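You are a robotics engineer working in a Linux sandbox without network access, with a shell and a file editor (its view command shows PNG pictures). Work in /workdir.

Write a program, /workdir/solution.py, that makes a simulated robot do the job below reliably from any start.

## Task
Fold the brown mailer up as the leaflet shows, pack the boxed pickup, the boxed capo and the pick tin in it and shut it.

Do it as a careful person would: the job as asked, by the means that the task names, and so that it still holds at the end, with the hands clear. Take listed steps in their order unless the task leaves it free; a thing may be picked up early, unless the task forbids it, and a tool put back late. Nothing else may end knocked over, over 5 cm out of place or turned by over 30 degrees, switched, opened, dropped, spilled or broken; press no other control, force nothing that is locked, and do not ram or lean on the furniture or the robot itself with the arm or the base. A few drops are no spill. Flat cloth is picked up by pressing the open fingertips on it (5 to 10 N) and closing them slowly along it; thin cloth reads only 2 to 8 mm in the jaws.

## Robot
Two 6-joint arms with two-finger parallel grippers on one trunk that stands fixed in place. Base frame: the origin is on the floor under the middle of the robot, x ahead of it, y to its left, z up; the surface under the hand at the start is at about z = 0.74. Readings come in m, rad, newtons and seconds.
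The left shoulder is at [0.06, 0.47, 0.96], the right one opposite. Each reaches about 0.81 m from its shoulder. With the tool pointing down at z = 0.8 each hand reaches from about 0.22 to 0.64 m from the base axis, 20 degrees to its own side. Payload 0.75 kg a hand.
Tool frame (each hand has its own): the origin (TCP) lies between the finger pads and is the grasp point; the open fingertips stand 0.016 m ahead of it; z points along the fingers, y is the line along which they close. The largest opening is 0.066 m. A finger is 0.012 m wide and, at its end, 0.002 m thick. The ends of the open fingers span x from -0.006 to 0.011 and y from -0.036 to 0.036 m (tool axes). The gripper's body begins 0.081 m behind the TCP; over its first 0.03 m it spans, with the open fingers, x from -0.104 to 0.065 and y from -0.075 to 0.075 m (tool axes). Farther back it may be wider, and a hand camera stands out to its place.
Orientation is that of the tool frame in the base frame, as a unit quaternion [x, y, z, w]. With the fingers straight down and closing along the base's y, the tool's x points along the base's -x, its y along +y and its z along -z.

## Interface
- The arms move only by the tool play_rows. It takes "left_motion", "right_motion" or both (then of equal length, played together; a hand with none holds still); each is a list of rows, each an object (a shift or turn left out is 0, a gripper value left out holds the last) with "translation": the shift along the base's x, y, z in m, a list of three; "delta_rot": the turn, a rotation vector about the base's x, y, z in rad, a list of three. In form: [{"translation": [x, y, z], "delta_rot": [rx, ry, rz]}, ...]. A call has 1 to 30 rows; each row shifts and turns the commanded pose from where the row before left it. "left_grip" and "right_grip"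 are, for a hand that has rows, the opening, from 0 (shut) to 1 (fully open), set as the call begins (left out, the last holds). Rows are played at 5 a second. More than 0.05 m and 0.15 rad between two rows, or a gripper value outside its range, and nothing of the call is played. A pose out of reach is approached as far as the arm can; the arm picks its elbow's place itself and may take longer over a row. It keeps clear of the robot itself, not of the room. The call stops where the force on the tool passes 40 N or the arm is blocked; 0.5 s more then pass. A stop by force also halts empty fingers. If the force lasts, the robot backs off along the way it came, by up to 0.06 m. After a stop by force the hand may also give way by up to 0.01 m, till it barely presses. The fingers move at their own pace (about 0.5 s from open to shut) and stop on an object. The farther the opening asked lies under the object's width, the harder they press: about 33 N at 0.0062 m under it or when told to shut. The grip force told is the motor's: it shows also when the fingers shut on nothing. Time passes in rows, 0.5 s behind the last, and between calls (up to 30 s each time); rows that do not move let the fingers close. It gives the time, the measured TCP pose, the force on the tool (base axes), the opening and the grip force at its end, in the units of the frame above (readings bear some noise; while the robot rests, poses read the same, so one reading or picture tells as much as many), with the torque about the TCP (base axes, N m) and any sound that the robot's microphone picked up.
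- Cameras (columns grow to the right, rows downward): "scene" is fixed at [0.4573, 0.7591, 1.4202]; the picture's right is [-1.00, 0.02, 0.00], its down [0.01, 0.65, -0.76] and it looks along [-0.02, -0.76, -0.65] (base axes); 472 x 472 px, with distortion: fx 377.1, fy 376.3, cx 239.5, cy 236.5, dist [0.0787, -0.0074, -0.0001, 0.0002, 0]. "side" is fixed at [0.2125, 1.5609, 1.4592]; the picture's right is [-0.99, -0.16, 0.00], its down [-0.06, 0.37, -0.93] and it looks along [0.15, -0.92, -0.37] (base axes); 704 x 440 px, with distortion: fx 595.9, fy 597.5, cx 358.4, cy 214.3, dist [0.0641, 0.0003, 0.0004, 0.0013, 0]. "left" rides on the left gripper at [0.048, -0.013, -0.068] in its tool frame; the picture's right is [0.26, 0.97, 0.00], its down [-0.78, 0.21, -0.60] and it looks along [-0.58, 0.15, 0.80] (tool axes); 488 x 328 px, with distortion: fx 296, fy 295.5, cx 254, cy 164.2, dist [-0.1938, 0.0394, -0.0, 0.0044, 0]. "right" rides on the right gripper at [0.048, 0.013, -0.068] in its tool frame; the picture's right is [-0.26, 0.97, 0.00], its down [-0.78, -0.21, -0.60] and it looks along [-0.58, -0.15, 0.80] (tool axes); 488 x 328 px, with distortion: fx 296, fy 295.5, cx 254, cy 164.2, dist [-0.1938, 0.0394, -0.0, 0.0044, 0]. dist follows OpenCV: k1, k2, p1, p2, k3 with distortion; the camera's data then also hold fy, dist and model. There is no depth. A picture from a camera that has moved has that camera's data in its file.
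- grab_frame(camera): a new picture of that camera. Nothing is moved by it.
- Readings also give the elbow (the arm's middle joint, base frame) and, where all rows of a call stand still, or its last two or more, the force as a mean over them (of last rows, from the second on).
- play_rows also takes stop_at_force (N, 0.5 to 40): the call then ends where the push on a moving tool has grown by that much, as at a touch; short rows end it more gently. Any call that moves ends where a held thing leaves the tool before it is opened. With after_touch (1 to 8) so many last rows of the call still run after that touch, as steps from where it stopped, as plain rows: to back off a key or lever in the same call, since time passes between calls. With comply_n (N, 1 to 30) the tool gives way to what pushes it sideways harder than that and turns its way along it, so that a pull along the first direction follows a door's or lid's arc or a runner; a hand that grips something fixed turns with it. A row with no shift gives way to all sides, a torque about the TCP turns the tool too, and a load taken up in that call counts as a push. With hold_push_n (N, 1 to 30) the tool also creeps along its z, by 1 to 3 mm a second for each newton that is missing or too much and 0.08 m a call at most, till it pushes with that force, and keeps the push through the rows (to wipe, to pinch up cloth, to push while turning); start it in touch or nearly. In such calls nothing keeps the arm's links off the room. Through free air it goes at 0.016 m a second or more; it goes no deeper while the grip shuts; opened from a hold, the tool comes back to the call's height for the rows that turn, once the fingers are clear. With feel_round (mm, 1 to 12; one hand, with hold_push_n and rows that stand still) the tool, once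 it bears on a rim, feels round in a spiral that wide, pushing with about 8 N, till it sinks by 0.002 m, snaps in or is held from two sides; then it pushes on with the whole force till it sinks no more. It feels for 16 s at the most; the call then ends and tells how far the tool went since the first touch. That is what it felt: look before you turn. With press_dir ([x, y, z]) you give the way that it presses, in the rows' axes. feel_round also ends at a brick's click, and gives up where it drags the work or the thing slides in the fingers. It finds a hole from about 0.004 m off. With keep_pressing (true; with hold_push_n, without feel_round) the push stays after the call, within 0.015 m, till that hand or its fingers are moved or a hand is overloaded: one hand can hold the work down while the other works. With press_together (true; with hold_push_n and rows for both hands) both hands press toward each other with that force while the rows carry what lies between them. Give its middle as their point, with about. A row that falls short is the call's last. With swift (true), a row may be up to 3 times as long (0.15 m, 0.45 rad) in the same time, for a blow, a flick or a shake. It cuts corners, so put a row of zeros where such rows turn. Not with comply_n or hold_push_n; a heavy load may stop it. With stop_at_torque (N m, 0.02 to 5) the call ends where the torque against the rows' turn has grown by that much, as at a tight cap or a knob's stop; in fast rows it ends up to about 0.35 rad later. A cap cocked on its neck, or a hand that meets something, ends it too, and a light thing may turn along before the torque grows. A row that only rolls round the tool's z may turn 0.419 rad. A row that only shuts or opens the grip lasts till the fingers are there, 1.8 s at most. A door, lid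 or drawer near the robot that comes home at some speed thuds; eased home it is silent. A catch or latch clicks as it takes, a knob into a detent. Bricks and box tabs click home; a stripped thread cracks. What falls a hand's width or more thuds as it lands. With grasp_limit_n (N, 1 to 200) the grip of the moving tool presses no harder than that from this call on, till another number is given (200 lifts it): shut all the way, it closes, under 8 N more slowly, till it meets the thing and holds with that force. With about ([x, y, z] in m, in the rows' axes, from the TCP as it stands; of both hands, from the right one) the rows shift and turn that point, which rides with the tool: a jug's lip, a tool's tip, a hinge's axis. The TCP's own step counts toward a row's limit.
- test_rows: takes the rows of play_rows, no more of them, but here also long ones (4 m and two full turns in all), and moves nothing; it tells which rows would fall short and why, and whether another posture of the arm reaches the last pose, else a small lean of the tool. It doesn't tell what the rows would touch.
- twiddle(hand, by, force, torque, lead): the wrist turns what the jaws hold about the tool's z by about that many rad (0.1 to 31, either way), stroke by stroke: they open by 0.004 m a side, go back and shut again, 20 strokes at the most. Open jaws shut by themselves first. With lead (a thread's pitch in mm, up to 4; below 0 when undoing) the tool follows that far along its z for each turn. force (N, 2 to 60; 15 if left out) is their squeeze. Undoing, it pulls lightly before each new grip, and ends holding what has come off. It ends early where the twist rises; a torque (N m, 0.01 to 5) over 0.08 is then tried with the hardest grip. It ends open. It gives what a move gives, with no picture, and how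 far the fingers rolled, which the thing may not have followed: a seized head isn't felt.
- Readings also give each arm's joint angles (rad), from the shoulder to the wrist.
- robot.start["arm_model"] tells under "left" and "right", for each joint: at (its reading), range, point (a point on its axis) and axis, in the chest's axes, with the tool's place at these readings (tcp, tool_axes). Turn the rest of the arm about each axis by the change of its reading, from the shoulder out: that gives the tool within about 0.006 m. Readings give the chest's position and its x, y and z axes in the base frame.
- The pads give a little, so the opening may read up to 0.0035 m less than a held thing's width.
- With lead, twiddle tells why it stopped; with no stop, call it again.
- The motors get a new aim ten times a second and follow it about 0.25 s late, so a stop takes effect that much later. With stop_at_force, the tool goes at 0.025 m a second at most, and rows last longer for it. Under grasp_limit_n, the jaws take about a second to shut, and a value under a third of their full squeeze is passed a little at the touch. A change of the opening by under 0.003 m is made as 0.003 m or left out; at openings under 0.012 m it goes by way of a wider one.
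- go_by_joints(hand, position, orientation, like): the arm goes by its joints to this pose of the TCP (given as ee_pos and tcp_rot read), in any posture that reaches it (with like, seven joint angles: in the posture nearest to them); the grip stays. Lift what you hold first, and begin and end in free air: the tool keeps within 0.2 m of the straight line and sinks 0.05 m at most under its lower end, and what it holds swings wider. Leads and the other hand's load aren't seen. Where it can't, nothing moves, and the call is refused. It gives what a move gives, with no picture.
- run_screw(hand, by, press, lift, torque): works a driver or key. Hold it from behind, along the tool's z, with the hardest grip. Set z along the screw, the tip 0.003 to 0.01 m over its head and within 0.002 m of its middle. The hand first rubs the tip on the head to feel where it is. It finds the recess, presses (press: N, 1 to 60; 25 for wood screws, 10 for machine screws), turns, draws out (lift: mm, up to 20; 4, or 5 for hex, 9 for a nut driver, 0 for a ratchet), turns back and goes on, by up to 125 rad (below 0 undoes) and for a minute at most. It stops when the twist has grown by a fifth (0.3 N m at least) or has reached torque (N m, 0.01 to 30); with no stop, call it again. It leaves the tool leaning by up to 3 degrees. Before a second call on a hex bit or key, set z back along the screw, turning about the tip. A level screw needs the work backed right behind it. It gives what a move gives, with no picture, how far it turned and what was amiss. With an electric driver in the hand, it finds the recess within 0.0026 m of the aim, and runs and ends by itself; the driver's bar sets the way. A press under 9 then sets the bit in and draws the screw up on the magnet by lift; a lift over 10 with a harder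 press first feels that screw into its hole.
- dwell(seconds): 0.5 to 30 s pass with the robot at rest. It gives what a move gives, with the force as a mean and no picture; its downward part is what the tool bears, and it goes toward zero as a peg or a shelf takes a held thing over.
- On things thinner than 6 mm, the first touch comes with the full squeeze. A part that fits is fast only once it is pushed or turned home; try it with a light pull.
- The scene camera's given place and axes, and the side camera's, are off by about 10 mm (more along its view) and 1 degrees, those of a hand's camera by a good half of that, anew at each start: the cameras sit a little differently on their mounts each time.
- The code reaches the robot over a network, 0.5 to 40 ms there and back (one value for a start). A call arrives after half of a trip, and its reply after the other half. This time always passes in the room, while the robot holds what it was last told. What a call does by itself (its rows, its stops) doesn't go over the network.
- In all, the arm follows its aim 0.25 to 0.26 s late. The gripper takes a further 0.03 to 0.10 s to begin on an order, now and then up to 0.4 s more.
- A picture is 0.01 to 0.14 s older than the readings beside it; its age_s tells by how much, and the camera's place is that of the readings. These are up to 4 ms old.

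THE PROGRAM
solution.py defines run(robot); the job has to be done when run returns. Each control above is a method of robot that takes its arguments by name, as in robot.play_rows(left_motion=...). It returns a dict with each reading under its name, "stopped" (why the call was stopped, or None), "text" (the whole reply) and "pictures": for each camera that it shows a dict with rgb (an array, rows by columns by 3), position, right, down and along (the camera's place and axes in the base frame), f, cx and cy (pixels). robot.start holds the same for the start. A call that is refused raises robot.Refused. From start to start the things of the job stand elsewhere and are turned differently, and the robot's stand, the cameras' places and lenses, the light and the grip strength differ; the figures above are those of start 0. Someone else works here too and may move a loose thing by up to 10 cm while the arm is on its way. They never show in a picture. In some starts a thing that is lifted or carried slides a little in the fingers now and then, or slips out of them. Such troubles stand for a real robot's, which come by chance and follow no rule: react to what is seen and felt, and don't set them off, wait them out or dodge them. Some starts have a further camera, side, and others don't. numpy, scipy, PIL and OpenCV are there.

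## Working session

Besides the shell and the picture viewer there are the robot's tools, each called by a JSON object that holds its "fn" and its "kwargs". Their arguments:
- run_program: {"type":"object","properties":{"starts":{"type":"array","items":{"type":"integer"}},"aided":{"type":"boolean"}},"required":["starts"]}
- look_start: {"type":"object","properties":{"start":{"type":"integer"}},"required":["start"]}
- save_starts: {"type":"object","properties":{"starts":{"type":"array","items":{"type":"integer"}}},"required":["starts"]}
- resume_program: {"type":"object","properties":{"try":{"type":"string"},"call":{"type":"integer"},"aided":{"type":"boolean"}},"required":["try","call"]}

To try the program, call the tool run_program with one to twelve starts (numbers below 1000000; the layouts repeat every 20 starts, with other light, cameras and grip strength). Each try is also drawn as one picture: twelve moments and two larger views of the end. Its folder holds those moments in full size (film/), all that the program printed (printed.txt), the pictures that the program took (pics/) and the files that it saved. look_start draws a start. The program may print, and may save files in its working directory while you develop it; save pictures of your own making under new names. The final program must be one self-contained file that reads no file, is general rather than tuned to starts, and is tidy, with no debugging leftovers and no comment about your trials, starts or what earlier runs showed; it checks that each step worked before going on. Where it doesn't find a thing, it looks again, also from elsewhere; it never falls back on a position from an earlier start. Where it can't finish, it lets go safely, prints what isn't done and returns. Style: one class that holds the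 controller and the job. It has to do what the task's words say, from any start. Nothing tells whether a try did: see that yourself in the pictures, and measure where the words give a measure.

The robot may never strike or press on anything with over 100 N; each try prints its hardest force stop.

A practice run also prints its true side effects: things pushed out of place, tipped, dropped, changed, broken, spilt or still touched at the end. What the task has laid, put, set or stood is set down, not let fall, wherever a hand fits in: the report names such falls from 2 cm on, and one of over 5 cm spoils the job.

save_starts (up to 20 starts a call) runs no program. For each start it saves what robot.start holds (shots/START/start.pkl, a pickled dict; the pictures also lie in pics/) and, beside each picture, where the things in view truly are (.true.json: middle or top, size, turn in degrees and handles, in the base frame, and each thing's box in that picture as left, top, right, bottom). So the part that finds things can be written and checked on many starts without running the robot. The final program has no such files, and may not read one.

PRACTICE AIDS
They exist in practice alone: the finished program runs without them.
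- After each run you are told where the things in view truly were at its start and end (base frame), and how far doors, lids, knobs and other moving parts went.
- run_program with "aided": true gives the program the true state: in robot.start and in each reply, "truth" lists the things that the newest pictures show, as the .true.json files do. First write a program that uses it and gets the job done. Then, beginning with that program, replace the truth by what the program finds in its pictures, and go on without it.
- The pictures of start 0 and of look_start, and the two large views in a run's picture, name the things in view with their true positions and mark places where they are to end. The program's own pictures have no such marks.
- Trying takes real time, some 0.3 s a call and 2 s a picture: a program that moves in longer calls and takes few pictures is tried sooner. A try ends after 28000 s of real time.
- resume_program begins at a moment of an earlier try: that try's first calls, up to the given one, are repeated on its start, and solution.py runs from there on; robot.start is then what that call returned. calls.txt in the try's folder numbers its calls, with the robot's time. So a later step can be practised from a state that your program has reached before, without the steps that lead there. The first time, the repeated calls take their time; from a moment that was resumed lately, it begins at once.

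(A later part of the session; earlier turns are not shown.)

{"fn": "run_program", "kwargs": {"starts": [302,303,304,305,307,309,310,311,313,316,318,319], "aided": true}}

```text
start 302: the program ran to its end; ended at 1433 s after 902 calls; force stops 0; side effects: none; picture: runs/069_start302/film.png
truly, at the start (base frame, m): brown mailer middle [0.291, 0.113, 0.741], turned -57.0 degrees; boxed pickup middle [0.605, -0.084, 0.76], turned 132.0 degrees; brown mailer inside top [0.294, 0.115, 0.743], turned -57.0 degrees; boxed capo middle [0.491, -0.187, 0.758], turned 132.0 degrees; pick tin middle [0.548, -0.135, 0.757], turned 132.0 degrees; brown mailer right front ear middle [0.28, -0.046, 0.741], turned to -0.0 degrees (shut 90.0, open 0.0); brown mailer right inner wall middle [0.406, -0.066, 0.741], turned to 0.0 degrees (shut 90.0, open 0.0); brown mailer right wall top middle [0.386, -0.035, 0.741], turned to 0.0 degrees (shut 90.0, open 0.0); brown mailer right outer wall middle [0.366, -0.003, 0.741], turned to 0.0 degrees (shut 90.0, open 0.0); brown mailer back wall middle [0.371, 0.165, 0.741], turned to -0.0 degrees (shut 90.0, open 0.0); brown mailer right back ear middle [0.439, 0.057, 0.741], turned to 0.0 degrees (shut 90.0, open 0.0); brown mailer left back ear middle [0.301, 0.271, 0.741], turned to 0.0 degrees (shut 90.0, open 0.0); brown mailer lid middle [0.451, 0.216, 0.741], turned to -0.0 degrees (shut 90.0, open 0.0); brown mailer front wall middle [0.21, 0.061, 0.741], turned to 0.0 degrees (shut 90.0, open 0.0); brown mailer left outer wall middle [0.216, 0.228, 0.741], turned to 0.0 degrees (shut 90.0, open 0.0); red goods board middle [0.549, -0.134, 0.744], turned 132.0 degrees
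truly, at the end (base frame, m): brown mailer middle [0.359, 0.078, 0.741], turned -13.0 degrees; boxed pickup middle [0.627, -0.067, 0.76], turned 128.0 degrees; brown mailer inside top [0.36, 0.082, 0.743], turned -13.0 degrees; boxed capo middle [0.493, -0.185, 0.758], turned 132.0 degrees; pick tin middle [0.55, -0.133, 0.757], turned 132.0 degrees; brown mailer tuck flap middle [0.374, 0.142, 0.961], turned to 0.8 degrees (shut 90.0, open 0.0); brown mailer left lid wing middle [0.259, 0.167, 0.871], turned to 0.3 degrees (shut 90.0, open 0.0); brown mailer lid middle [0.374, 0.14, 0.87], turned to -0.8 degrees (shut 90.0, open 0.0); brown mailer back wall middle [0.373, 0.138, 0.776], turned to 89.4 degrees (shut 90.0, open 0.0); brown mailer right lid wing middle [0.488, 0.114, 0.871], turned to -1.2 degrees (shut 90.0, open 0.0); brown mailer left back ear middle [0.269, 0.134, 0.775], turned to 89.6 degrees (shut 90.0, open 0.0); mailer leaflet middle [0.59, 0.482, 0.873], turned -42.0 degrees; brown mailer left wall top middle [0.261, 0.101, 0.811], turned to 80.0 degrees (shut 90.0, open 0.0); brown mailer left inner wall middle [0.265, 0.1, 0.778], turned to 99.3 degrees (shut 90.0, open 0.0); brown mailer left outer wall middle [0.258, 0.102, 0.776], turned to 89.7 degrees (shut 90.0, open 0.0); red goods board middle [0.552, -0.132, 0.744], turned 132.0 degrees
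truly, parts that move: brown mailer right front ear turns from 90 (shut) to 0 (open) degrees: -0 at the start, -21.2 to 151.1 on the way, 89.5 at the end; brown mailer right inner wall turns from 90 (shut) to 0 (open) degrees: 0 at the start, 0 to 110.7 on the way, 95.9 at the end; brown mailer right wall top turns from 90 (shut) to 0 (open) degrees: 0 at the start, 0 to 147.8 on the way, 83.5 at the end; brown mailer right outer wall turns from 90 (shut) to 0 (open) degrees: 0 at the start, 0 to 90.2 on the way, 89.6 at the end; brown mailer back wall turns from 90 (shut) to 0 (open) degrees: -0 at the start, -0.5 to 92.2 on the way, 89.4 at the end; brown mailer right back ear turns from 90 (shut) to 0 (open) degrees: 0 at the start, 0 to 153 on the way, 89.6 at the end; brown mailer left back ear turns from 90 (shut) to 0 (open) degrees: 0 at the start, 0 to 151.4 on the way, 89.6 at the end; brown mailer lid turns from 90 (shut) to 0 (open) degrees: -0 at the start, -1 to 5.1 on the way, -0.8 at the end
TROUBLE 838 the boxed pickup is not in the hand ['pack', 'pick', 'check_held']
WRONG 864 boxed pickup None
TROUBLE 865 the right hand cannot reach [626. -61. 803.] ['pack', 'pick', 'travel', 'move']
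WRONG 887 boxed pickup None
TROUBLE 889 the right hand cannot reach [626. -61. 803.] ['pack', 'pick', 'travel', 'move']
last done: rolling the left side wall cpu 47

start 303: the program ran to its end; ended at 1840 s after 1132 calls; force stops 0; side effects: none; picture: runs/069_start303/film.png
truly, at the start (base frame, m): brown mailer middle [0.265, 0.304, 0.741], turned -64.0 degrees; boxed pickup middle [0.254, -0.122, 0.76], turned -75.0 degrees; brown mailer inside top [0.268, 0.306, 0.743], turned -64.0 degrees; boxed capo middle [0.403, -0.082, 0.758], turned -75.0 degrees; pick tin middle [0.329, -0.102, 0.757], turned -75.0 degrees; red goods board middle [0.327, -0.103, 0.744], turned -75.0 degrees; brown mailer right inner wall middle [0.357, 0.112, 0.741], turned to 0.0 degrees (shut 90.0, open 0.0); brown mailer right front ear middle [0.235, 0.148, 0.741], turned to -0.0 degrees (shut 90.0, open 0.0); brown mailer right wall top middle [0.341, 0.146, 0.741], turned to 0.0 degrees (shut 90.0, open 0.0); brown mailer right outer wall middle [0.325, 0.18, 0.741], turned to 0.0 degrees (shut 90.0, open 0.0); brown mailer right back ear middle [0.406, 0.23, 0.741], turned to 0.0 degrees (shut 90.0, open 0.0); brown mailer front wall middle [0.179, 0.262, 0.741], turned to 0.0 degrees (shut 90.0, open 0.0); brown mailer back wall middle [0.351, 0.346, 0.741], turned to -0.0 degrees (shut 90.0, open 0.0); brown mailer lid middle [0.436, 0.387, 0.741], turned to -0.0 degrees (shut 90.0, open 0.0); brown mailer right lid wing middle [0.488, 0.281, 0.741], turned to 0.0 degrees (shut 90.0, open 0.0); orange jack plug middle [0.552, -0.096, 0.756], turned -179.0 degrees
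truly, at the end (base frame, m): brown mailer left wall top middle [0.392, 0.211, 0.811], turned to 81.6 degrees (shut 90.0, open 0.0); brown mailer left outer wall middle [0.393, 0.214, 0.776], turned to 89.7 degrees (shut 90.0, open 0.0); brown mailer left inner wall middle [0.392, 0.207, 0.778], turned to 97.7 degrees (shut 90.0, open 0.0); red goods board middle [0.328, -0.116, 0.744], turned -79.0 degrees; orange patch cord middle [0.569, -0.214, 0.752]; brown mailer lid middle [0.378, 0.111, 0.808], turned to 91.1 degrees (shut 90.0, open 0.0); brown mailer front wall middle [0.317, 0.12, 0.776], turned to 89.2 degrees (shut 90.0, open 0.0); brown mailer tuck flap middle [0.32, 0.12, 0.775], turned to 88.5 degrees (shut 90.0, open 0.0); brown mailer right wall top middle [0.363, 0.012, 0.811], turned to 84.2 degrees (shut 90.0, open 0.0); orange jack plug middle [0.552, -0.096, 0.756], turned -179.0 degrees; brown mailer back wall middle [0.438, 0.103, 0.776], turned to 91.1 degrees (shut 90.0, open 0.0); brown mailer right outer wall middle [0.363, 0.009, 0.776], turned to 89.6 degrees (shut 90.0, open 0.0); brown mailer right inner wall middle [0.364, 0.016, 0.777], turned to 95.1 degrees (shut 90.0, open 0.0); brown mailer right lid wing middle [0.366, 0.024, 0.783], turned to 98.3 degrees (shut 90.0, open 0.0); orange jack plug middle [0.586, -0.096, 0.756], turned -180.0 degrees; blue patch cord middle [0.643, -0.214, 0.752]
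truly, parts that move: brown mailer right inner wall turns from 90 (shut) to 0 (open) degrees: 0 at the start, 0 to 110.4 on the way, 95.1 at the end; brown mailer right front ear turns from 90 (shut) to 0 (open) degrees: -0 at the start, -27.9 to 146.5 on the way, 89.5 at the end; brown mailer right wall top turns from 90 (shut) to 0 (open) degrees: 0 at the start, 0 to 150.5 on the way, 84.2 at the end; brown mailer right outer wall turns from 90 (shut) to 0 (open) degrees: 0 at the start, 0 to 90.2 on the way, 89.6 at the end; brown mailer right back ear turns from 90 (shut) to 0 (open) degrees: 0 at the start, 0 to 154.6 on the way, 89.6 at the end; brown mailer front wall turns from 90 (shut) to 0 (open) degrees: 0 at the start, 0 to 146.9 on the way, 89.2 at the end; brown mailer back wall turns from 90 (shut) to 0 (open) degrees: -0 at the start, -0.5 to 92.2 on the way, 91.1 at the end; brown mailer lid turns from 90 (shut) to 0 (open) degrees: -0 at the start, -3.1 to 91.1 on the way, 91.1 at the end
TROUBLE 1027 the right wing panel stands at 11 degrees ['wing', 'expect']
last done: shutting the lid cpu 65

start 304: the program ran to its end; ended at 2036 s after 1259 calls; force stops 2, the hardest at 42 N; side effects: none; picture: runs/069_start304/film.png
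truly, at the start (base frame, m): brown mailer middle [0.401, 0.32, 0.741], turned -100.0 degrees; boxed pickup middle [0.428, -0.061, 0.76], turned 154.0 degrees; brown mailer inside top [0.405, 0.32, 0.743], turned -100.0 degrees; boxed capo middle [0.361, -0.2, 0.758], turned 154.0 degrees; pick tin middle [0.395, -0.13, 0.757], turned 154.0 degrees; red goods board middle [0.396, -0.129, 0.744], turned 154.0 degrees; brown mailer right inner wall middle [0.363, 0.111, 0.741], turned to 0.0 degrees (shut 90.0, open 0.0); brown mailer right outer wall middle [0.377, 0.185, 0.741], turned to 0.0 degrees (shut 90.0, open 0.0); brown mailer right front ear middle [0.285, 0.212, 0.741], turned to -0.0 degrees (shut 90.0, open 0.0); brown mailer right wall top middle [0.37, 0.147, 0.741], turned to 0.0 degrees (shut 90.0, open 0.0); brown mailer front wall middle [0.307, 0.337, 0.741], turned to 0.0 degrees (shut 90.0, open 0.0); brown mailer right back ear middle [0.472, 0.178, 0.741], turned to 0.0 degrees (shut 90.0, open 0.0); brown mailer back wall middle [0.496, 0.303, 0.741], turned to -0.0 degrees (shut 90.0, open 0.0); brown mailer right lid wing middle [0.568, 0.17, 0.741], turned to 0.0 degrees (shut 90.0, open 0.0); brown mailer left front ear middle [0.331, 0.463, 0.741], turned to -0.0 degrees (shut 90.0, open 0.0); brown mailer left outer wall middle [0.426, 0.456, 0.741], turned to 0.0 degrees (shut 90.0, open 0.0)
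truly, at the end (base frame, m): brown mailer left wall top middle [0.378, 0.221, 0.811], turned to 81.5 degrees (shut 90.0, open 0.0); red goods board middle [0.41, -0.154, 0.744], turned 142.0 degrees; brown mailer lid middle [0.375, 0.121, 0.819], turned to 80.5 degrees (shut 90.0, open 0.0); brown mailer tuck flap middle [0.315, 0.123, 0.797], turned to 97.7 degrees (shut 90.0, open 0.0); brown mailer front wall middle [0.312, 0.123, 0.776], turned to 89.1 degrees (shut 90.0, open 0.0); brown mailer back wall middle [0.435, 0.119, 0.776], turned to 91.1 degrees (shut 90.0, open 0.0); brown mailer right wall top middle [0.37, 0.021, 0.811], turned to 84.2 degrees (shut 90.0, open 0.0); brown mailer right outer wall middle [0.37, 0.018, 0.776], turned to 89.6 degrees (shut 90.0, open 0.0); brown mailer right lid wing middle [0.367, 0.033, 0.794], turned to 97.6 degrees (shut 90.0, open 0.0); orange patch cord middle [0.669, -0.214, 0.752]; orange jack plug middle [0.652, -0.096, 0.756], turned -179.0 degrees; orange jack plug middle [0.686, -0.096, 0.756], turned -180.0 degrees; blue patch cord middle [0.743, -0.214, 0.752]
truly, parts that move: brown mailer right inner wall turns from 90 (shut) to 0 (open) degrees: 0 at the start, 0 to 110.1 on the way, 95.2 at the end; brown mailer right outer wall turns from 90 (shut) to 0 (open) degrees: 0 at the start, 0 to 90.1 on the way, 89.6 at the end; brown mailer right front ear turns from 90 (shut) to 0 (open) degrees: -0 at the start, -22.1 to 146.3 on the way, 89.5 at the end; brown mailer right wall top turns from 90 (shut) to 0 (open) degrees: 0 at the start, 0 to 149 on the way, 84.2 at the end; brown mailer front wall turns from 90 (shut) to 0 (open) degrees: 0 at the start, 0 to 144.4 on the way, 89.1 at the end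; brown mailer right back ear turns from 90 (shut) to 0 (open) degrees: 0 at the start, 0 to 153.6 on the way, 89.6 at the end; brown mailer back wall turns from 90 (shut) to 0 (open) degrees: -0 at the start, -0.5 to 92.1 on the way, 91.1 at the end; brown mailer right lid wing turns from 90 (shut) to 0 (open) degrees: 0 at the start, -2.5 to 164.2 on the way, 97.6 at the end
TROUBLE 1047 the right wing panel stands at 10 degrees ['wing', 'expect']
TROUBLE 1149 the lid panel stands at 77 degrees ['lid', 'expect']
TROUBLE 1198 the arm was stopped: stopped in row 3 (left hand): the force on the tool passed its limit at 42 N (the readings are from after the stop); the commanded pose is now the measured one ['lid', 'shut', 'move', 'move_hands']
TROUBLE 1245 the arm was stopped: stopped in row 4 (left hand): the force on the tool passed its limit at 40 N (the readings are from after the stop); the commanded pose is now the measured one ['lid', 'shut', 'move', 'move_hands']
last done: folding the right wing cpu 69

start 305: the program ran to its end; ended at 1882 s after 1178 calls; force stops 0; side effects: none; picture: runs/069_start305/film.png
truly, at the start (base frame, m): brown mailer middle [0.307, 0.24, 0.741], turned -77.0 degrees; boxed pickup middle [0.345, -0.133, 0.76], turned -132.0 degrees; brown mailer inside top [0.311, 0.241, 0.743], turned -77.0 degrees; boxed capo middle [0.46, -0.235, 0.758], turned -132.0 degrees; pick tin middle [0.403, -0.184, 0.757], turned -132.0 degrees; red goods board middle [0.401, -0.183, 0.744], turned -132.0 degrees; brown mailer back wall middle [0.401, 0.261, 0.741], turned to -0.0 degrees (shut 90.0, open 0.0); brown mailer right back ear middle [0.428, 0.136, 0.741], turned to 0.0 degrees (shut 90.0, open 0.0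); brown mailer right inner wall middle [0.354, 0.032, 0.741], turned to 0.0 degrees (shut 90.0, open 0.0); brown mailer right outer wall middle [0.338, 0.105, 0.741], turned to 0.0 degrees (shut 90.0, open 0.0); brown mailer front wall middle [0.214, 0.219, 0.741], turned to 0.0 degrees (shut 90.0, open 0.0); brown mailer right wall top middle [0.346, 0.068, 0.741], turned to 0.0 degrees (shut 90.0, open 0.0); brown mailer lid middle [0.493, 0.281, 0.741], turned to -0.0 degrees (shut 90.0, open 0.0); brown mailer left back ear middle [0.372, 0.385, 0.741], turned to 0.0 degrees (shut 90.0, open 0.0); brown mailer right front ear middle [0.243, 0.095, 0.741], turned to -0.0 degrees (shut 90.0, open 0.0); brown mailer right lid wing middle [0.519, 0.166, 0.741], turned to 0.0 degrees (shut 90.0, open 0.0)
truly, at the end (base frame, m): brown mailer left wall top middle [0.362, 0.235, 0.811], turned to 80.8 degrees (shut 90.0, open 0.0); red goods board middle [0.401, -0.183, 0.744], turned -132.0 degrees; brown mailer left outer wall middle [0.362, 0.238, 0.776], turned to 89.7 degrees (shut 90.0, open 0.0); brown mailer left inner wall middle [0.362, 0.231, 0.778], turned to 98.6 degrees (shut 90.0, open 0.0); brown mailer left lid wing middle [0.363, 0.223, 0.783], turned to 96.9 degrees (shut 90.0, open 0.0); brown mailer lid middle [0.363, 0.135, 0.808], turned to 91.5 degrees (shut 90.0, open 0.0); brown mailer front wall middle [0.301, 0.134, 0.776], turned to 89.4 degrees (shut 90.0, open 0.0); brown mailer tuck flap middle [0.304, 0.134, 0.775], turned to 88.1 degrees (shut 90.0, open 0.0); brown mailer back wall middle [0.424, 0.135, 0.776], turned to 90.7 degrees (shut 90.0, open 0.0); orange patch cord middle [0.619, -0.264, 0.752]; orange jack plug middle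 [0.602, -0.146, 0.756], turned -179.0 degrees; brown mailer right wall top middle [0.363, 0.034, 0.811], turned to 83.9 degrees (shut 90.0, open 0.0); brown mailer right outer wall middle [0.363, 0.031, 0.776], turned to 89.6 degrees (shut 90.0, open 0.0); brown mailer right inner wall middle [0.363, 0.038, 0.777], turned to 95.5 degrees (shut 90.0, open 0.0); orange jack plug middle [0.636, -0.146, 0.756], turned -180.0 degrees; blue patch cord middle [0.693, -0.264, 0.752]
truly, parts that move: brown mailer back wall turns from 90 (shut) to 0 (open) degrees: -0 at the start, -0.5 to 92.2 on the way, 90.7 at the end; brown mailer right back ear turns from 90 (shut) to 0 (open) degrees: 0 at the start, 0 to 154.4 on the way, 89.6 at the end; brown mailer right inner wall turns from 90 (shut) to 0 (open) degrees: 0 at the start, 0 to 111.1 on the way, 95.5 at the end; brown mailer right outer wall turns from 90 (shut) to 0 (open) degrees: 0 at the start, 0 to 90.4 on the way, 89.6 at the end; brown mailer front wall turns from 90 (shut) to 0 (open) degrees: 0 at the start, 0 to 147.1 on the way, 89.4 at the end; brown mailer right wall top turns from 90 (shut) to 0 (open) degrees: 0 at the start, 0 to 150.3 on the way, 83.9 at the end; brown mailer lid turns from 90 (shut) to 0 (open) degrees: -0 at the start, -2.6 to 91.5 on the way, 91.5 at the end; brown mailer left back ear turns from 90 (shut) to 0 (open) degrees: 0 at the start, 0 to 149.5 on the way, 89.6 at the end
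TROUBLE 1057 the lid panel stands at 81 degrees ['lid', 'expect']
TROUBLE 1112 the lid panel stands at 83 degrees ['lid', 'expect']
WRONG 1166 False {} {} [-13.   3.   1.]
TROUBLE 1166 the lid panel stands at 85 degrees ['lid', 'expect']
last done: folding the right wing cpu 66

start 307: the program ran to its end; ended at 1416 s after 916 calls; force stops 1, the hardest at 40 N; side effects: none; picture: runs/069_start307/film.png
truly, at the start (base frame, m): brown mailer middle [0.291, 0.181, 0.741], turned -77.0 degrees; boxed pickup middle [0.328, -0.203, 0.76], turned -51.0 degrees; brown mailer inside top [0.295, 0.182, 0.743], turned -77.0 degrees; boxed capo middle [0.449, -0.107, 0.758], turned -51.0 degrees; pick tin middle [0.389, -0.155, 0.757], turned -51.0 degrees; brown mailer back wall middle [0.384, 0.203, 0.741], turned to -0.0 degrees (shut 90.0, open 0.0); brown mailer right back ear middle [0.412, 0.078, 0.741], turned to 0.0 degrees (shut 90.0, open 0.0); brown mailer lid middle [0.476, 0.224, 0.741], turned to -0.0 degrees (shut 90.0, open 0.0); brown mailer right outer wall middle [0.322, 0.046, 0.741], turned to 0.0 degrees (shut 90.0, open 0.0); brown mailer right lid wing middle [0.504, 0.11, 0.741], turned to 0.0 degrees (shut 90.0, open 0.0); brown mailer right wall top middle [0.331, 0.009, 0.741], turned to 0.0 degrees (shut 90.0, open 0.0); brown mailer left back ear middle [0.354, 0.326, 0.741], turned to 0.0 degrees (shut 90.0, open 0.0); brown mailer right inner wall middle [0.34, -0.027, 0.741], turned to 0.0 degrees (shut 90.0, open 0.0); brown mailer front wall middle [0.198, 0.159, 0.741], turned to 0.0 degrees (shut 90.0, open 0.0); brown mailer right front ear middle [0.228, 0.035, 0.741], turned to -0.0 degrees (shut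 90.0, open 0.0); brown mailer left lid wing middle [0.449, 0.339, 0.741], turned to 0.0 degrees (shut 90.0, open 0.0)
truly, at the end (base frame, m): brown mailer middle [0.411, 0.151, 0.741], turned -49.0 degrees; boxed pickup middle [0.328, -0.203, 0.76], turned -51.0 degrees; brown mailer inside top [0.414, 0.154, 0.743], turned -49.0 degrees; boxed capo middle [0.449, -0.107, 0.758], turned -51.0 degrees; pick tin middle [0.389, -0.155, 0.757], turned -51.0 degrees; brown mailer left lid wing middle [0.45, 0.34, 0.833], turned to 0.0 degrees (shut 90.0, open 0.0); brown mailer left back ear middle [0.393, 0.272, 0.784], turned to 83.5 degrees (shut 90.0, open 0.0); brown mailer left inner wall middle [0.301, 0.279, 0.782], turned to 5.3 degrees (shut 90.0, open 0.0); red goods board middle [0.387, -0.156, 0.744], turned -51.0 degrees; brown mailer left wall top middle [0.299, 0.281, 0.745], turned to 90.8 degrees (shut 90.0, open 0.0); brown mailer tuck flap middle [0.575, 0.293, 0.897], turned to 0.5 degrees (shut 90.0, open 0.0); brown mailer left outer wall middle [0.321, 0.256, 0.742], turned to 0.1 degrees (shut 90.0, open 0.0); brown mailer lid middle [0.527, 0.251, 0.833], turned to -0.7 degrees (shut 90.0, open 0.0); orange patch cord middle [0.569, -0.264, 0.752]; brown mailer left front ear middle [0.276, 0.202, 0.774], turned to -12.1 degrees (shut 90.0, open 0.0); orange jack plug middle [0.552, -0.146, 0.756], turned -179.0 degrees
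truly, parts that move: brown mailer back wall turns from 90 (shut) to 0 (open) degrees: -0 at the start, -0.5 to 92.2 on the way, 75.5 at the end; brown mailer right back ear turns from 90 (shut) to 0 (open) degrees: 0 at the start, 0 to 157.1 on the way, 85.7 at the end; brown mailer lid turns from 90 (shut) to 0 (open) degrees: -0 at the start, -1.6 to 3.4 on the way, -0.7 at the end; brown mailer right outer wall turns from 90 (shut) to 0 (open) degrees: 0 at the start, 0 to 90.4 on the way, 77.7 at the end; brown mailer right lid wing turns from 90 (shut) to 0 (open) degrees: 0 at the start, -2.4 to 1.8 on the way, 1.3 at the end; brown mailer right wall top turns from 90 (shut) to 0 (open) degrees: 0 at the start, -3.3 to 156.7 on the way, 34.9 at the end; brown mailer left back ear turns from 90 (shut) to 0 (open) degrees: 0 at the start, 0 to 151.3 on the way, 83.5 at the end; brown mailer right inner wall turns from 90 (shut) to 0 (open) degrees: 0 at the start, -1.5 to 130.4 on the way, 73 at the end
TROUBLE 666 the inner wall did not come home ['right_side', 'roll', 'latch']
WRONG 703 False {'right outer': 85, 'right top': 104} {'right outer': 53, 'right top': -2} [1. 1. 1.]
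TROUBLE 766 the arm was stopped: stopped in row 2 (right hand): the force on the tool passed its limit at 40 N (the readings are from after the stop); the commanded pose is now the measured one ['right_side', 'roll', 'latch', 'move']
TROUBLE 904 the inner wall did not come home ['right_side', 'roll', 'latch']
last done: folding the right front ear cpu 171

start 309: the program ran to its end; ended at 1988 s after 1260 calls; force stops 2, the hardest at 44 N; side effects: none; picture: runs/069_start309/film.png
truly, at the start (base frame, m): brown mailer middle [0.283, 0.055, 0.741], turned -123.0 degrees; boxed pickup middle [0.256, -0.338, 0.76], turned -35.0 degrees; brown mailer inside top [0.286, 0.053, 0.743], turned -123.0 degrees; boxed capo middle [0.344, -0.212, 0.758], turned -35.0 degrees; pick tin middle [0.3, -0.275, 0.757], turned -35.0 degrees; brown mailer back wall middle [0.364, 0.003, 0.741], turned to -0.0 degrees (shut 90.0, open 0.0); brown mailer right outer wall middle [0.208, -0.061, 0.741], turned to 0.0 degrees (shut 90.0, open 0.0); brown mailer right back ear middle [0.293, -0.103, 0.741], turned to 0.0 degrees (shut 90.0, open 0.0); brown mailer right wall top middle [0.187, -0.092, 0.741], turned to 0.0 degrees (shut 90.0, open 0.0); brown mailer front wall middle [0.203, 0.107, 0.741], turned to 0.0 degrees (shut 90.0, open 0.0); brown mailer lid middle [0.443, -0.048, 0.741], turned to -0.0 degrees (shut 90.0, open 0.0); brown mailer right lid wing middle [0.379, -0.148, 0.741], turned to 0.0 degrees (shut 90.0, open 0.0); brown mailer right inner wall middle [0.167, -0.124, 0.741], turned to 0.0 degrees (shut 90.0, open 0.0); brown mailer left back ear middle [0.432, 0.111, 0.741], turned to 0.0 degrees (shut 90.0, open 0.0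); brown mailer left outer wall middle [0.358, 0.171, 0.741], turned to 0.0 degrees (shut 90.0, open 0.0); brown mailer left front ear middle [0.273, 0.214, 0.741], turned to -0.0 degrees (shut 90.0, open 0.0)
truly, at the end (base frame, m): boxed pickup middle [0.355, 0.113, 0.754], turned 173.0 degrees; red goods board middle [0.299, -0.276, 0.744], turned -35.0 degrees; orange jack plug middle [0.552, -0.246, 0.756], turned -179.0 degrees; brown mailer lid middle [0.366, 0.122, 0.819], turned to 80.5 degrees (shut 90.0, open 0.0); orange jack plug middle [0.586, -0.246, 0.756], turned -180.0 degrees; orange patch cord middle [0.569, -0.364, 0.752]; brown mailer tuck flap middle [0.307, 0.129, 0.797], turned to 97.7 degrees (shut 90.0, open 0.0); brown mailer front wall middle [0.303, 0.13, 0.776], turned to 89.1 degrees (shut 90.0, open 0.0); brown mailer right wall top middle [0.353, 0.023, 0.811], turned to 83.1 degrees (shut 90.0, open 0.0); brown mailer back wall middle [0.425, 0.115, 0.776], turned to 91.1 degrees (shut 90.0, open 0.0); blue jack plug middle [0.626, -0.246, 0.756], turned -2.0 degrees; brown mailer right outer wall middle [0.353, 0.02, 0.776], turned to 89.6 degrees (shut 90.0, open 0.0); brown mailer right lid wing middle [0.351, 0.036, 0.794], turned to 99.3 degrees (shut 90.0, open 0.0); blue patch cord middle [0.643, -0.364, 0.752]; blue jack plug middle [0.66, -0.246, 0.756], turned -180.0 degrees; teal lead board middle [0.68, -0.325, 0.744], turned -90.0 degrees
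truly, parts that move: brown mailer back wall turns from 90 (shut) to 0 (open) degrees: -0 at the start, -0.5 to 92.2 on the way, 91.1 at the end; brown mailer right outer wall turns from 90 (shut) to 0 (open) degrees: 0 at the start, 0 to 90.4 on the way, 89.6 at the end; brown mailer right back ear turns from 90 (shut) to 0 (open) degrees: 0 at the start, 0 to 157.1 on the way, 89.6 at the end; brown mailer right wall top turns from 90 (shut) to 0 (open) degrees: 0 at the start, 0 to 150.4 on the way, 83.1 at the end; brown mailer front wall turns from 90 (shut) to 0 (open) degrees: 0 at the start, 0 to 147.3 on the way, 89.1 at the end; brown mailer lid turns from 90 (shut) to 0 (open) degrees: -0 at the start, -4.2 to 87.9 on the way, 80.5 at the end; brown mailer right lid wing turns from 90 (shut) to 0 (open) degrees: 0 at the start, -2.5 to 167.2 on the way, 99.3 at the end; brown mailer right inner wall turns from 90 (shut) to 0 (open) degrees: 0 at the start, 0 to 110.6 on the way, 96.3 at the end
WRONG 1013 False {} {} [13.  1.  0.]
WRONG 1062 False {'right wing': 10} {'right wing': 111} [-0. -1. -0.]
TROUBLE 1062 the right wing panel stands at 10 degrees ['wing', 'expect']
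TROUBLE 1154 the lid panel stands at 82 degrees ['lid', 'expect']
TROUBLE 1200 the arm was stopped: stopped in row 4 (left hand): the force on the tool passed its limit at 44 N (the readings are from after the stop); the commanded pose is now the measured one ['lid', 'shut', 'move', 'move_hands']
TROUBLE 1246 the arm was stopped: stopped in row 4 (left hand): the force on the tool passed its limit at 40 N (the readings are from after the stop); the commanded pose is now the measured one ['lid', 'shut', 'move', 'move_hands']
last done: folding the right wing cpu 69

start 310: the program ran to its end; ended at 2087 s after 1337 calls; force stops 2, the hardest at 40 N; side effects: none; picture: runs/069_start310/film.png
truly, at the start (base frame, m): brown mailer middle [0.364, 0.233, 0.741], turned -77.0 degrees; boxed pickup middle [0.435, -0.225, 0.76], turned 19.0 degrees; brown mailer inside top [0.368, 0.234, 0.743], turned -77.0 degrees; boxed capo middle [0.384, -0.079, 0.758], turned 19.0 degrees; pick tin middle [0.409, -0.152, 0.757], turned 19.0 degrees; brown mailer right outer wall middle [0.394, 0.099, 0.741], turned to 0.0 degrees (shut 90.0, open 0.0); brown mailer front wall middle [0.27, 0.212, 0.741], turned to 0.0 degrees (shut 90.0, open 0.0); brown mailer back wall middle [0.458, 0.255, 0.741], turned to -0.0 degrees (shut 90.0, open 0.0); red goods board middle [0.41, -0.154, 0.744], turned 19.0 degrees; brown mailer right front ear middle [0.299, 0.088, 0.741], turned to -0.0 degrees (shut 90.0, open 0.0); brown mailer right back ear middle [0.484, 0.13, 0.741], turned to 0.0 degrees (shut 90.0, open 0.0); brown mailer right wall top middle [0.402, 0.062, 0.741], turned to 0.0 degrees (shut 90.0, open 0.0); brown mailer right inner wall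 middle [0.411, 0.026, 0.741], turned to 0.0 degrees (shut 90.0, open 0.0); brown mailer left outer wall middle [0.334, 0.368, 0.741], turned to 0.0 degrees (shut 90.0, open 0.0); brown mailer left front ear middle [0.244, 0.337, 0.741], turned to -0.0 degrees (shut 90.0, open 0.0); brown mailer left back ear middle [0.428, 0.379, 0.741], turned to 0.0 degrees (shut 90.0, open 0.0)
truly, at the end (base frame, m): pick tin middle [0.337, 0.167, 0.751], turned 177.0 degrees; brown mailer left wall top middle [0.37, 0.222, 0.811], turned to 81.2 degrees (shut 90.0, open 0.0); brown mailer left lid wing middle [0.366, 0.21, 0.794], turned to 98.0 degrees (shut 90.0, open 0.0); brown mailer left outer wall middle [0.37, 0.225, 0.776], turned to 89.7 degrees (shut 90.0, open 0.0); red goods board middle [0.41, -0.154, 0.744], turned 19.0 degrees; brown mailer lid middle [0.365, 0.122, 0.819], turned to 80.6 degrees (shut 90.0, open 0.0); brown mailer tuck flap middle [0.306, 0.125, 0.797], turned to 97.7 degrees (shut 90.0, open 0.0); brown mailer front wall middle [0.302, 0.126, 0.776], turned to 89.0 degrees (shut 90.0, open 0.0); brown mailer right wall top middle [0.358, 0.022, 0.811], turned to 84.6 degrees (shut 90.0, open 0.0); brown mailer back wall middle [0.425, 0.118, 0.776], turned to 91.1 degrees (shut 90.0, open 0.0); brown mailer right outer wall middle [0.358, 0.019, 0.776], turned to 89.6 degrees (shut 90.0, open 0.0); brown mailer right lid wing middle [0.355, 0.035, 0.794], turned to 99.5 degrees (shut 90.0, open 0.0); orange patch cord middle [0.669, -0.264, 0.752]; orange jack plug middle [0.652, -0.146, 0.756], turned -179.0 degrees; orange jack plug middle [0.686, -0.146, 0.756], turned -180.0 degrees; blue jack plug middle [0.726, -0.146, 0.756], turned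 -2.0 degrees
truly, parts that move: brown mailer right outer wall turns from 90 (shut) to 0 (open) degrees: 0 at the start, 0 to 90 on the way, 89.6 at the end; brown mailer front wall turns from 90 (shut) to 0 (open) degrees: 0 at the start, 0 to 147.7 on the way, 89 at the end; brown mailer back wall turns from 90 (shut) to 0 (open) degrees: -0 at the start, -0.6 to 92.2 on the way, 91.1 at the end; brown mailer right front ear turns from 90 (shut) to 0 (open) degrees: -0 at the start, -30.4 to 149.1 on the way, 89.5 at the end; brown mailer right back ear turns from 90 (shut) to 0 (open) degrees: 0 at the start, 0 to 160.8 on the way, 89.6 at the end; brown mailer right wall top turns from 90 (shut) to 0 (open) degrees: 0 at the start, 0 to 147.6 on the way, 84.6 at the end; brown mailer right inner wall turns from 90 (shut) to 0 (open) degrees: 0 at the start, 0 to 111.3 on the way, 94.8 at the end; brown mailer left outer wall turns from 90 (shut) to 0 (open) degrees: 0 at the start, -1.4 to 90.6 on the way, 89.7 at the end
TROUBLE 325 the edge did not come up ['right_back_ear', 'fold_up', 'fold_flat', 'catch_edge']
WRONG 739 False {} {} [8. 7. 2.]
WRONG 1070 False {} {} [22.  1. -0.]
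TROUBLE 1111 the right wing panel stands at 9 degrees ['wing', 'expect']
TROUBLE 1216 the lid panel stands at 82 degrees ['lid', 'expect']
TROUBLE 1263 the arm was stopped: stopped in row 3 (left hand): the force on the tool passed its limit at 40 N (the readings are from after the stop); the commanded pose is now the measured one ['lid', 'shut', 'move', 'move_hands']
TROUBLE 1323 the arm was stopped: stopped in row 4 (left hand): the force on the tool passed its limit at 40 N (the readings are from after the stop); the commanded pose is now the measured one ['lid', 'shut', 'move', 'move_hands']
last done: folding the right wing cpu 76

start 311: the program crashed; ended at 1558 s after 980 calls; force stops 0; side effects: none; picture: runs/069_start311/film.png
truly, at the start (base frame, m): brown mailer middle [0.321, 0.233, 0.741], turned -106.0 degrees; boxed pickup middle [0.342, -0.241, 0.76], turned -25.0 degrees; brown mailer inside top [0.325, 0.232, 0.743], turned -106.0 degrees; boxed capo middle [0.406, -0.101, 0.758], turned -25.0 degrees; pick tin middle [0.374, -0.171, 0.757], turned -25.0 degrees; red goods board middle [0.373, -0.173, 0.744], turned -25.0 degrees; brown mailer back wall middle [0.413, 0.206, 0.741], turned to -0.0 degrees (shut 90.0, open 0.0); brown mailer right back ear middle [0.375, 0.084, 0.741], turned to 0.0 degrees (shut 90.0, open 0.0); brown mailer right outer wall middle [0.282, 0.101, 0.741], turned to 0.0 degrees (shut 90.0, open 0.0); brown mailer lid middle [0.503, 0.18, 0.741], turned to -0.0 degrees (shut 90.0, open 0.0); brown mailer right inner wall middle [0.26, 0.029, 0.741], turned to 0.0 degrees (shut 90.0, open 0.0); brown mailer right lid wing middle [0.471, 0.066, 0.741], turned to 0.0 degrees (shut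 90.0, open 0.0); brown mailer right wall top middle [0.271, 0.065, 0.741], turned to 0.0 degrees (shut 90.0, open 0.0); brown mailer left back ear middle [0.448, 0.329, 0.741], turned to 0.0 degrees (shut 90.0, open 0.0); brown mailer front wall middle [0.229, 0.261, 0.741], turned to 0.0 degrees (shut 90.0, open 0.0); brown mailer left outer wall middle [0.36, 0.366, 0.741], turned to 0.0 degrees (shut 90.0, open 0.0)
truly, at the end (base frame, m): brown mailer middle [0.379, 0.117, 0.741], turned -96.0 degrees; boxed pickup middle [0.372, 0.112, 0.754], turned 177.0 degrees; brown mailer inside top [0.383, 0.117, 0.743], turned -96.0 degrees; boxed capo middle [0.371, 0.064, 0.752], turned 174.0 degrees; pick tin middle [0.358, 0.166, 0.751], turned 180.0 degrees; brown mailer tuck flap middle [0.42, 0.113, 0.95], turned to 52.0 degrees (shut 90.0, open 0.0); brown mailer left lid wing middle [0.427, 0.203, 0.872], turned to 94.4 degrees (shut 90.0, open 0.0); brown mailer lid middle [0.442, 0.11, 0.87], turned to -1.3 degrees (shut 90.0, open 0.0); brown mailer left wall top middle [0.391, 0.217, 0.811], turned to 80.3 degrees (shut 90.0, open 0.0); brown mailer right lid wing middle [0.425, -0.006, 0.871], turned to 9.7 degrees (shut 90.0, open 0.0); brown mailer front wall middle [0.319, 0.124, 0.776], turned to 90.6 degrees (shut 90.0, open 0.0); brown mailer left front ear middle [0.357, 0.221, 0.774], turned to 89.6 degrees (shut 90.0, open 0.0); brown mailer left inner wall middle [0.39, 0.213, 0.778], turned to 99.0 degrees (shut 90.0, open 0.0); brown mailer left outer wall middle [0.391, 0.22, 0.776], turned to 89.7 degrees (shut 90.0, open 0.0); brown mailer right wall top middle [0.368, 0.018, 0.811], turned to 83.9 degrees (shut 90.0, open 0.0); brown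 mailer left back ear middle [0.424, 0.213, 0.775], turned to 89.6 degrees (shut 90.0, open 0.0)
truly, parts that move: brown mailer back wall turns from 90 (shut) to 0 (open) degrees: -0 at the start, -0.5 to 92.2 on the way, 90.7 at the end; brown mailer right back ear turns from 90 (shut) to 0 (open) degrees: 0 at the start, 0 to 153.6 on the way, 89.6 at the end; brown mailer right outer wall turns from 90 (shut) to 0 (open) degrees: 0 at the start, 0 to 90.4 on the way, 89.6 at the end; brown mailer lid turns from 90 (shut) to 0 (open) degrees: -0 at the start, -3.5 to 9 on the way, -1.3 at the end; brown mailer right inner wall turns from 90 (shut) to 0 (open) degrees: 0 at the start, 0 to 110.3 on the way, 95.5 at the end; brown mailer right lid wing turns from 90 (shut) to 0 (open) degrees: 0 at the start, -2.5 to 24.2 on the way, 9.7 at the end; brown mailer right wall top turns from 90 (shut) to 0 (open) degrees: 0 at the start, 0 to 149.4 on the way, 83.9 at the end; brown mailer left back ear turns from 90 (shut) to 0 (open) degrees: 0 at the start, 0 to 151.9 on the way, 89.6 at the end
TROUBLE 962 the right wing panel stands at 12 degrees ['wing', 'expect']
TROUBLE 968 the right hand cannot reach [ 390.  -35. 1024.] ['clear_hands', 'let_go', 'move', 'move_hands']
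TROUBLE 974 the right hand cannot reach [ 391.  -35. 1019.] ['clear_hands', 'let_go', 'move', 'move_hands']
last done: folding the left wing cpu 54
Traceback (most recent call last):
  File "solution.py", line 1747, in run
    if UNTIL > 16: d.clear_hands(); d.peek('end', 'scene')
                   ~~~~~~~~~~~~~^^
  File "solution.py", line 1602, in clear_hands
    self.let_go(hand, min(self.width(hand) + 24, OPEN), 40)
    ~~~~~~~~~~~^^^^^^^^^^^^^^^^^^^^^^^^^^^^^^^^^^^^^^^^^^^^
  File "solution.py", line 1001, in let_go
    self.move(hand, self.goal[hand] @ shift(0, 0, -back), step=15)
    ~~~~~~~~~^^^^^^^^^^^^^^^^^^^^^^^^^^^^^^^^^^^^^^^^^^^^^^^^^^^^^
  File "solution.py", line 547, in move
    self.move_hands({hand: way or [self.goal[hand]]}, **how)
    ~~~~~~~~~~~~~~~^^^^^^^^^^^^^^^^^^^^^^^^^^^^^^^^^^^^^^^^^
  File "solution.py", line 517, in move_hands
    raise Trouble(f'the {hand} hand cannot reach {pose[:3, 3].round()}')
<run_path>.Trouble: the right hand cannot reach [ 391.  -35. 1027.]

start 313: the program ran to its end; ended at 1788 s after 1096 calls; force stops 0; side effects: none; picture: runs/069_start313/film.png
truly, at the start (base frame, m): brown mailer middle [0.318, 0.037, 0.741], turned -68.0 degrees; boxed pickup middle [0.357, -0.29, 0.76], turned -87.0 degrees; brown mailer inside top [0.321, 0.038, 0.743], turned -68.0 degrees; boxed capo middle [0.511, -0.283, 0.758], turned -87.0 degrees; pick tin middle [0.434, -0.286, 0.757], turned -87.0 degrees; red goods board middle [0.432, -0.286, 0.744], turned -87.0 degrees; brown mailer front wall middle [0.229, 0.001, 0.741], turned to 0.0 degrees (shut 90.0, open 0.0); brown mailer back wall middle [0.407, 0.073, 0.741], turned to -0.0 degrees (shut 90.0, open 0.0); brown mailer left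 outer wall middle [0.266, 0.165, 0.741], turned to 0.0 degrees (shut 90.0, open 0.0); brown mailer left front ear middle [0.182, 0.12, 0.741], turned to -0.0 degrees (shut 90.0, open 0.0); brown mailer right inner wall middle [0.397, -0.161, 0.741], turned to 0.0 degrees (shut 90.0, open 0.0); brown mailer right outer wall middle [0.369, -0.091, 0.741], turned to 0.0 degrees (shut 90.0, open 0.0); brown mailer right front ear middle [0.277, -0.117, 0.741], turned to -0.0 degrees (shut 90.0, open 0.0); brown mailer left wall top middle [0.252, 0.2, 0.741], turned to 0.0 degrees (shut 90.0, open 0.0); brown mailer left back ear middle [0.358, 0.191, 0.741], turned to 0.0 degrees (shut 90.0, open 0.0); brown mailer right back ear middle [0.453, -0.046, 0.741], turned to 0.0 degrees (shut 90.0, open 0.0)
truly, at the end (base frame, m): red goods board middle [0.432, -0.286, 0.744], turned -87.0 degrees; brown mailer left wall top middle [0.401, 0.219, 0.811], turned to 81.1 degrees (shut 90.0, open 0.0); brown mailer left outer wall middle [0.401, 0.222, 0.776], turned to 89.7 degrees (shut 90.0, open 0.0); brown mailer left inner wall middle [0.4, 0.215, 0.778], turned to 98.2 degrees (shut 90.0, open 0.0); brown mailer left lid wing middle [0.4, 0.208, 0.782], turned to 95.8 degrees (shut 90.0, open 0.0); brown mailer lid middle [0.39, 0.119, 0.808], turned to 91.1 degrees (shut 90.0, open 0.0); orange jack plug middle [0.602, -0.246, 0.756], turned -179.0 degrees; brown mailer front wall middle [0.329, 0.126, 0.776], turned to 89.2 degrees (shut 90.0, open 0.0); brown mailer tuck flap middle [0.332, 0.125, 0.775], turned to 88.5 degrees (shut 90.0, open 0.0); brown mailer right wall top middle [0.38, 0.019, 0.811], turned to 84.2 degrees (shut 90.0, open 0.0); orange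 patch cord middle [0.619, -0.364, 0.752]; brown mailer back wall middle [0.451, 0.113, 0.776], turned to 91.1 degrees (shut 90.0, open 0.0); orange jack plug middle [0.636, -0.246, 0.756], turned -180.0 degrees; brown mailer right outer wall middle [0.379, 0.016, 0.776], turned to 89.6 degrees (shut 90.0, open 0.0); brown mailer right inner wall middle [0.38, 0.023, 0.777], turned to 95.2 degrees (shut 90.0, open 0.0); blue jack plug middle [0.676, -0.246, 0.756], turned -2.0 degrees
truly, parts that move: brown mailer front wall turns from 90 (shut) to 0 (open) degrees: 0 at the start, 0 to 147 on the way, 89.2 at the end; brown mailer back wall turns from 90 (shut) to 0 (open) degrees: -0 at the start, -0.5 to 92.2 on the way, 91.1 at the end; brown mailer left outer wall turns from 90 (shut) to 0 (open) degrees: 0 at the start, 0 to 90.5 on the way, 89.7 at the end; brown mailer left front ear turns from 90 (shut) to 0 (open) degrees: -0 at the start, -27.9 to 141.2 on the way, 89.6 at the end; brown mailer right inner wall turns from 90 (shut) to 0 (open) degrees: 0 at the start, 0 to 110.9 on the way, 95.2 at the end; brown mailer right outer wall turns from 90 (shut) to 0 (open) degrees: 0 at the start, 0 to 90.1 on the way, 89.6 at the end; brown mailer right front ear turns from 90 (shut) to 0 (open) degrees: -0 at the start, -27.9 to 148 on the way, 89.5 at the end; brown mailer left wall top turns from 90 (shut) to 0 (open) degrees: 0 at the start, 0 to 156.2 on the way, 81.1 at the end
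TROUBLE 1001 the right wing panel stands at 10 degrees ['wing', 'expect']
WRONG 1088 False {'lid': 91} {'lid': 74} [-0. -1. -0.]
last done: shutting the lid cpu 60

start 316: the program ran to its end; ended at 1790 s after 1128 calls; force stops 0; side effects: none; picture: runs/069_start316/film.png
truly, at the start (base frame, m): brown mailer middle [0.352, 0.249, 0.741], turned -74.0 degrees; boxed pickup middle [0.449, -0.235, 0.76], turned 14.0 degrees; brown mailer inside top [0.356, 0.25, 0.743], turned -74.0 degrees; boxed capo middle [0.411, -0.085, 0.758], turned 14.0 degrees; pick tin middle [0.43, -0.16, 0.757], turned 14.0 degrees; brown mailer front wall middle [0.26, 0.222, 0.741], turned to 0.0 degrees (shut 90.0, open 0.0); brown mailer right front ear middle [0.296, 0.1, 0.741], turned to -0.0 degrees (shut 90.0, open 0.0); brown mailer right outer wall middle [0.39, 0.116, 0.741], turned to 0.0 degrees (shut 90.0, open 0.0); brown mailer right wall top middle [0.401, 0.08, 0.741], turned to 0.0 degrees (shut 90.0, open 0.0); red goods board middle [0.431, -0.162, 0.744], turned 14.0 degrees; brown mailer right inner wall middle [0.411, 0.044, 0.741], turned to 0.0 degrees (shut 90.0, open 0.0); brown mailer back wall middle [0.445, 0.275, 0.741], turned to -0.0 degrees (shut 90.0, open 0.0); brown mailer right back ear middle [0.479, 0.152, 0.741], turned to 0.0 degrees (shut 90.0, open 0.0); brown mailer left front ear middle [0.226, 0.345, 0.741], turned to -0.0 degrees (shut 90.0, open 0.0); brown mailer left outer wall middle [0.315, 0.381, 0.741], turned to 0.0 degrees (shut 90.0, open 0.0); brown mailer left wall top middle [0.304, 0.418, 0.741], turned to 0.0 degrees (shut 90.0, open 0.0)
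truly, at the end (base frame, m): brown mailer middle [0.341, 0.071, 0.741], turned -55.0 degrees; boxed pickup middle [0.343, 0.067, 0.754], turned -144.0 degrees; brown mailer inside top [0.344, 0.073, 0.743], turned -55.0 degrees; boxed capo middle [0.368, 0.032, 0.752], turned 39.0 degrees; pick tin middle [0.309, 0.115, 0.751], turned 35.0 degrees; brown mailer left lid wing middle [0.328, 0.206, 0.871], turned to -1.0 degrees (shut 90.0, open 0.0); red goods board middle [0.431, -0.162, 0.744], turned 14.0 degrees; brown mailer right inner wall middle [0.433, -0.06, 0.805], turned to 73.5 degrees (shut 90.0, open 0.0); brown mailer left back ear middle [0.312, 0.173, 0.776], turned to 89.5 degrees (shut 90.0, open 0.0); brown mailer left wall top middle [0.283, 0.153, 0.811], turned to 80.0 degrees (shut 90.0, open 0.0); brown mailer right wall top middle [0.438, -0.068, 0.772], turned to 12.7 degrees (shut 90.0, open 0.0); brown mailer tuck flap middle [0.399, 0.112, 0.961], turned to -0.7 degrees (shut 90.0, open 0.0); brown mailer lid middle [0.395, 0.109, 0.87], turned to -0.4 degrees (shut 90.0, open 0.0); brown mailer left outer wall middle [0.281, 0.155, 0.776], turned to 89.7 degrees (shut 90.0, open 0.0); brown mailer left inner wall middle [0.285, 0.15, 0.778], turned to 99.3 degrees (shut 90.0, open 0.0); brown mailer right front ear middle [0.37, -0.03, 0.775], turned to 90.2 degrees (shut 90.0, open 0.0)
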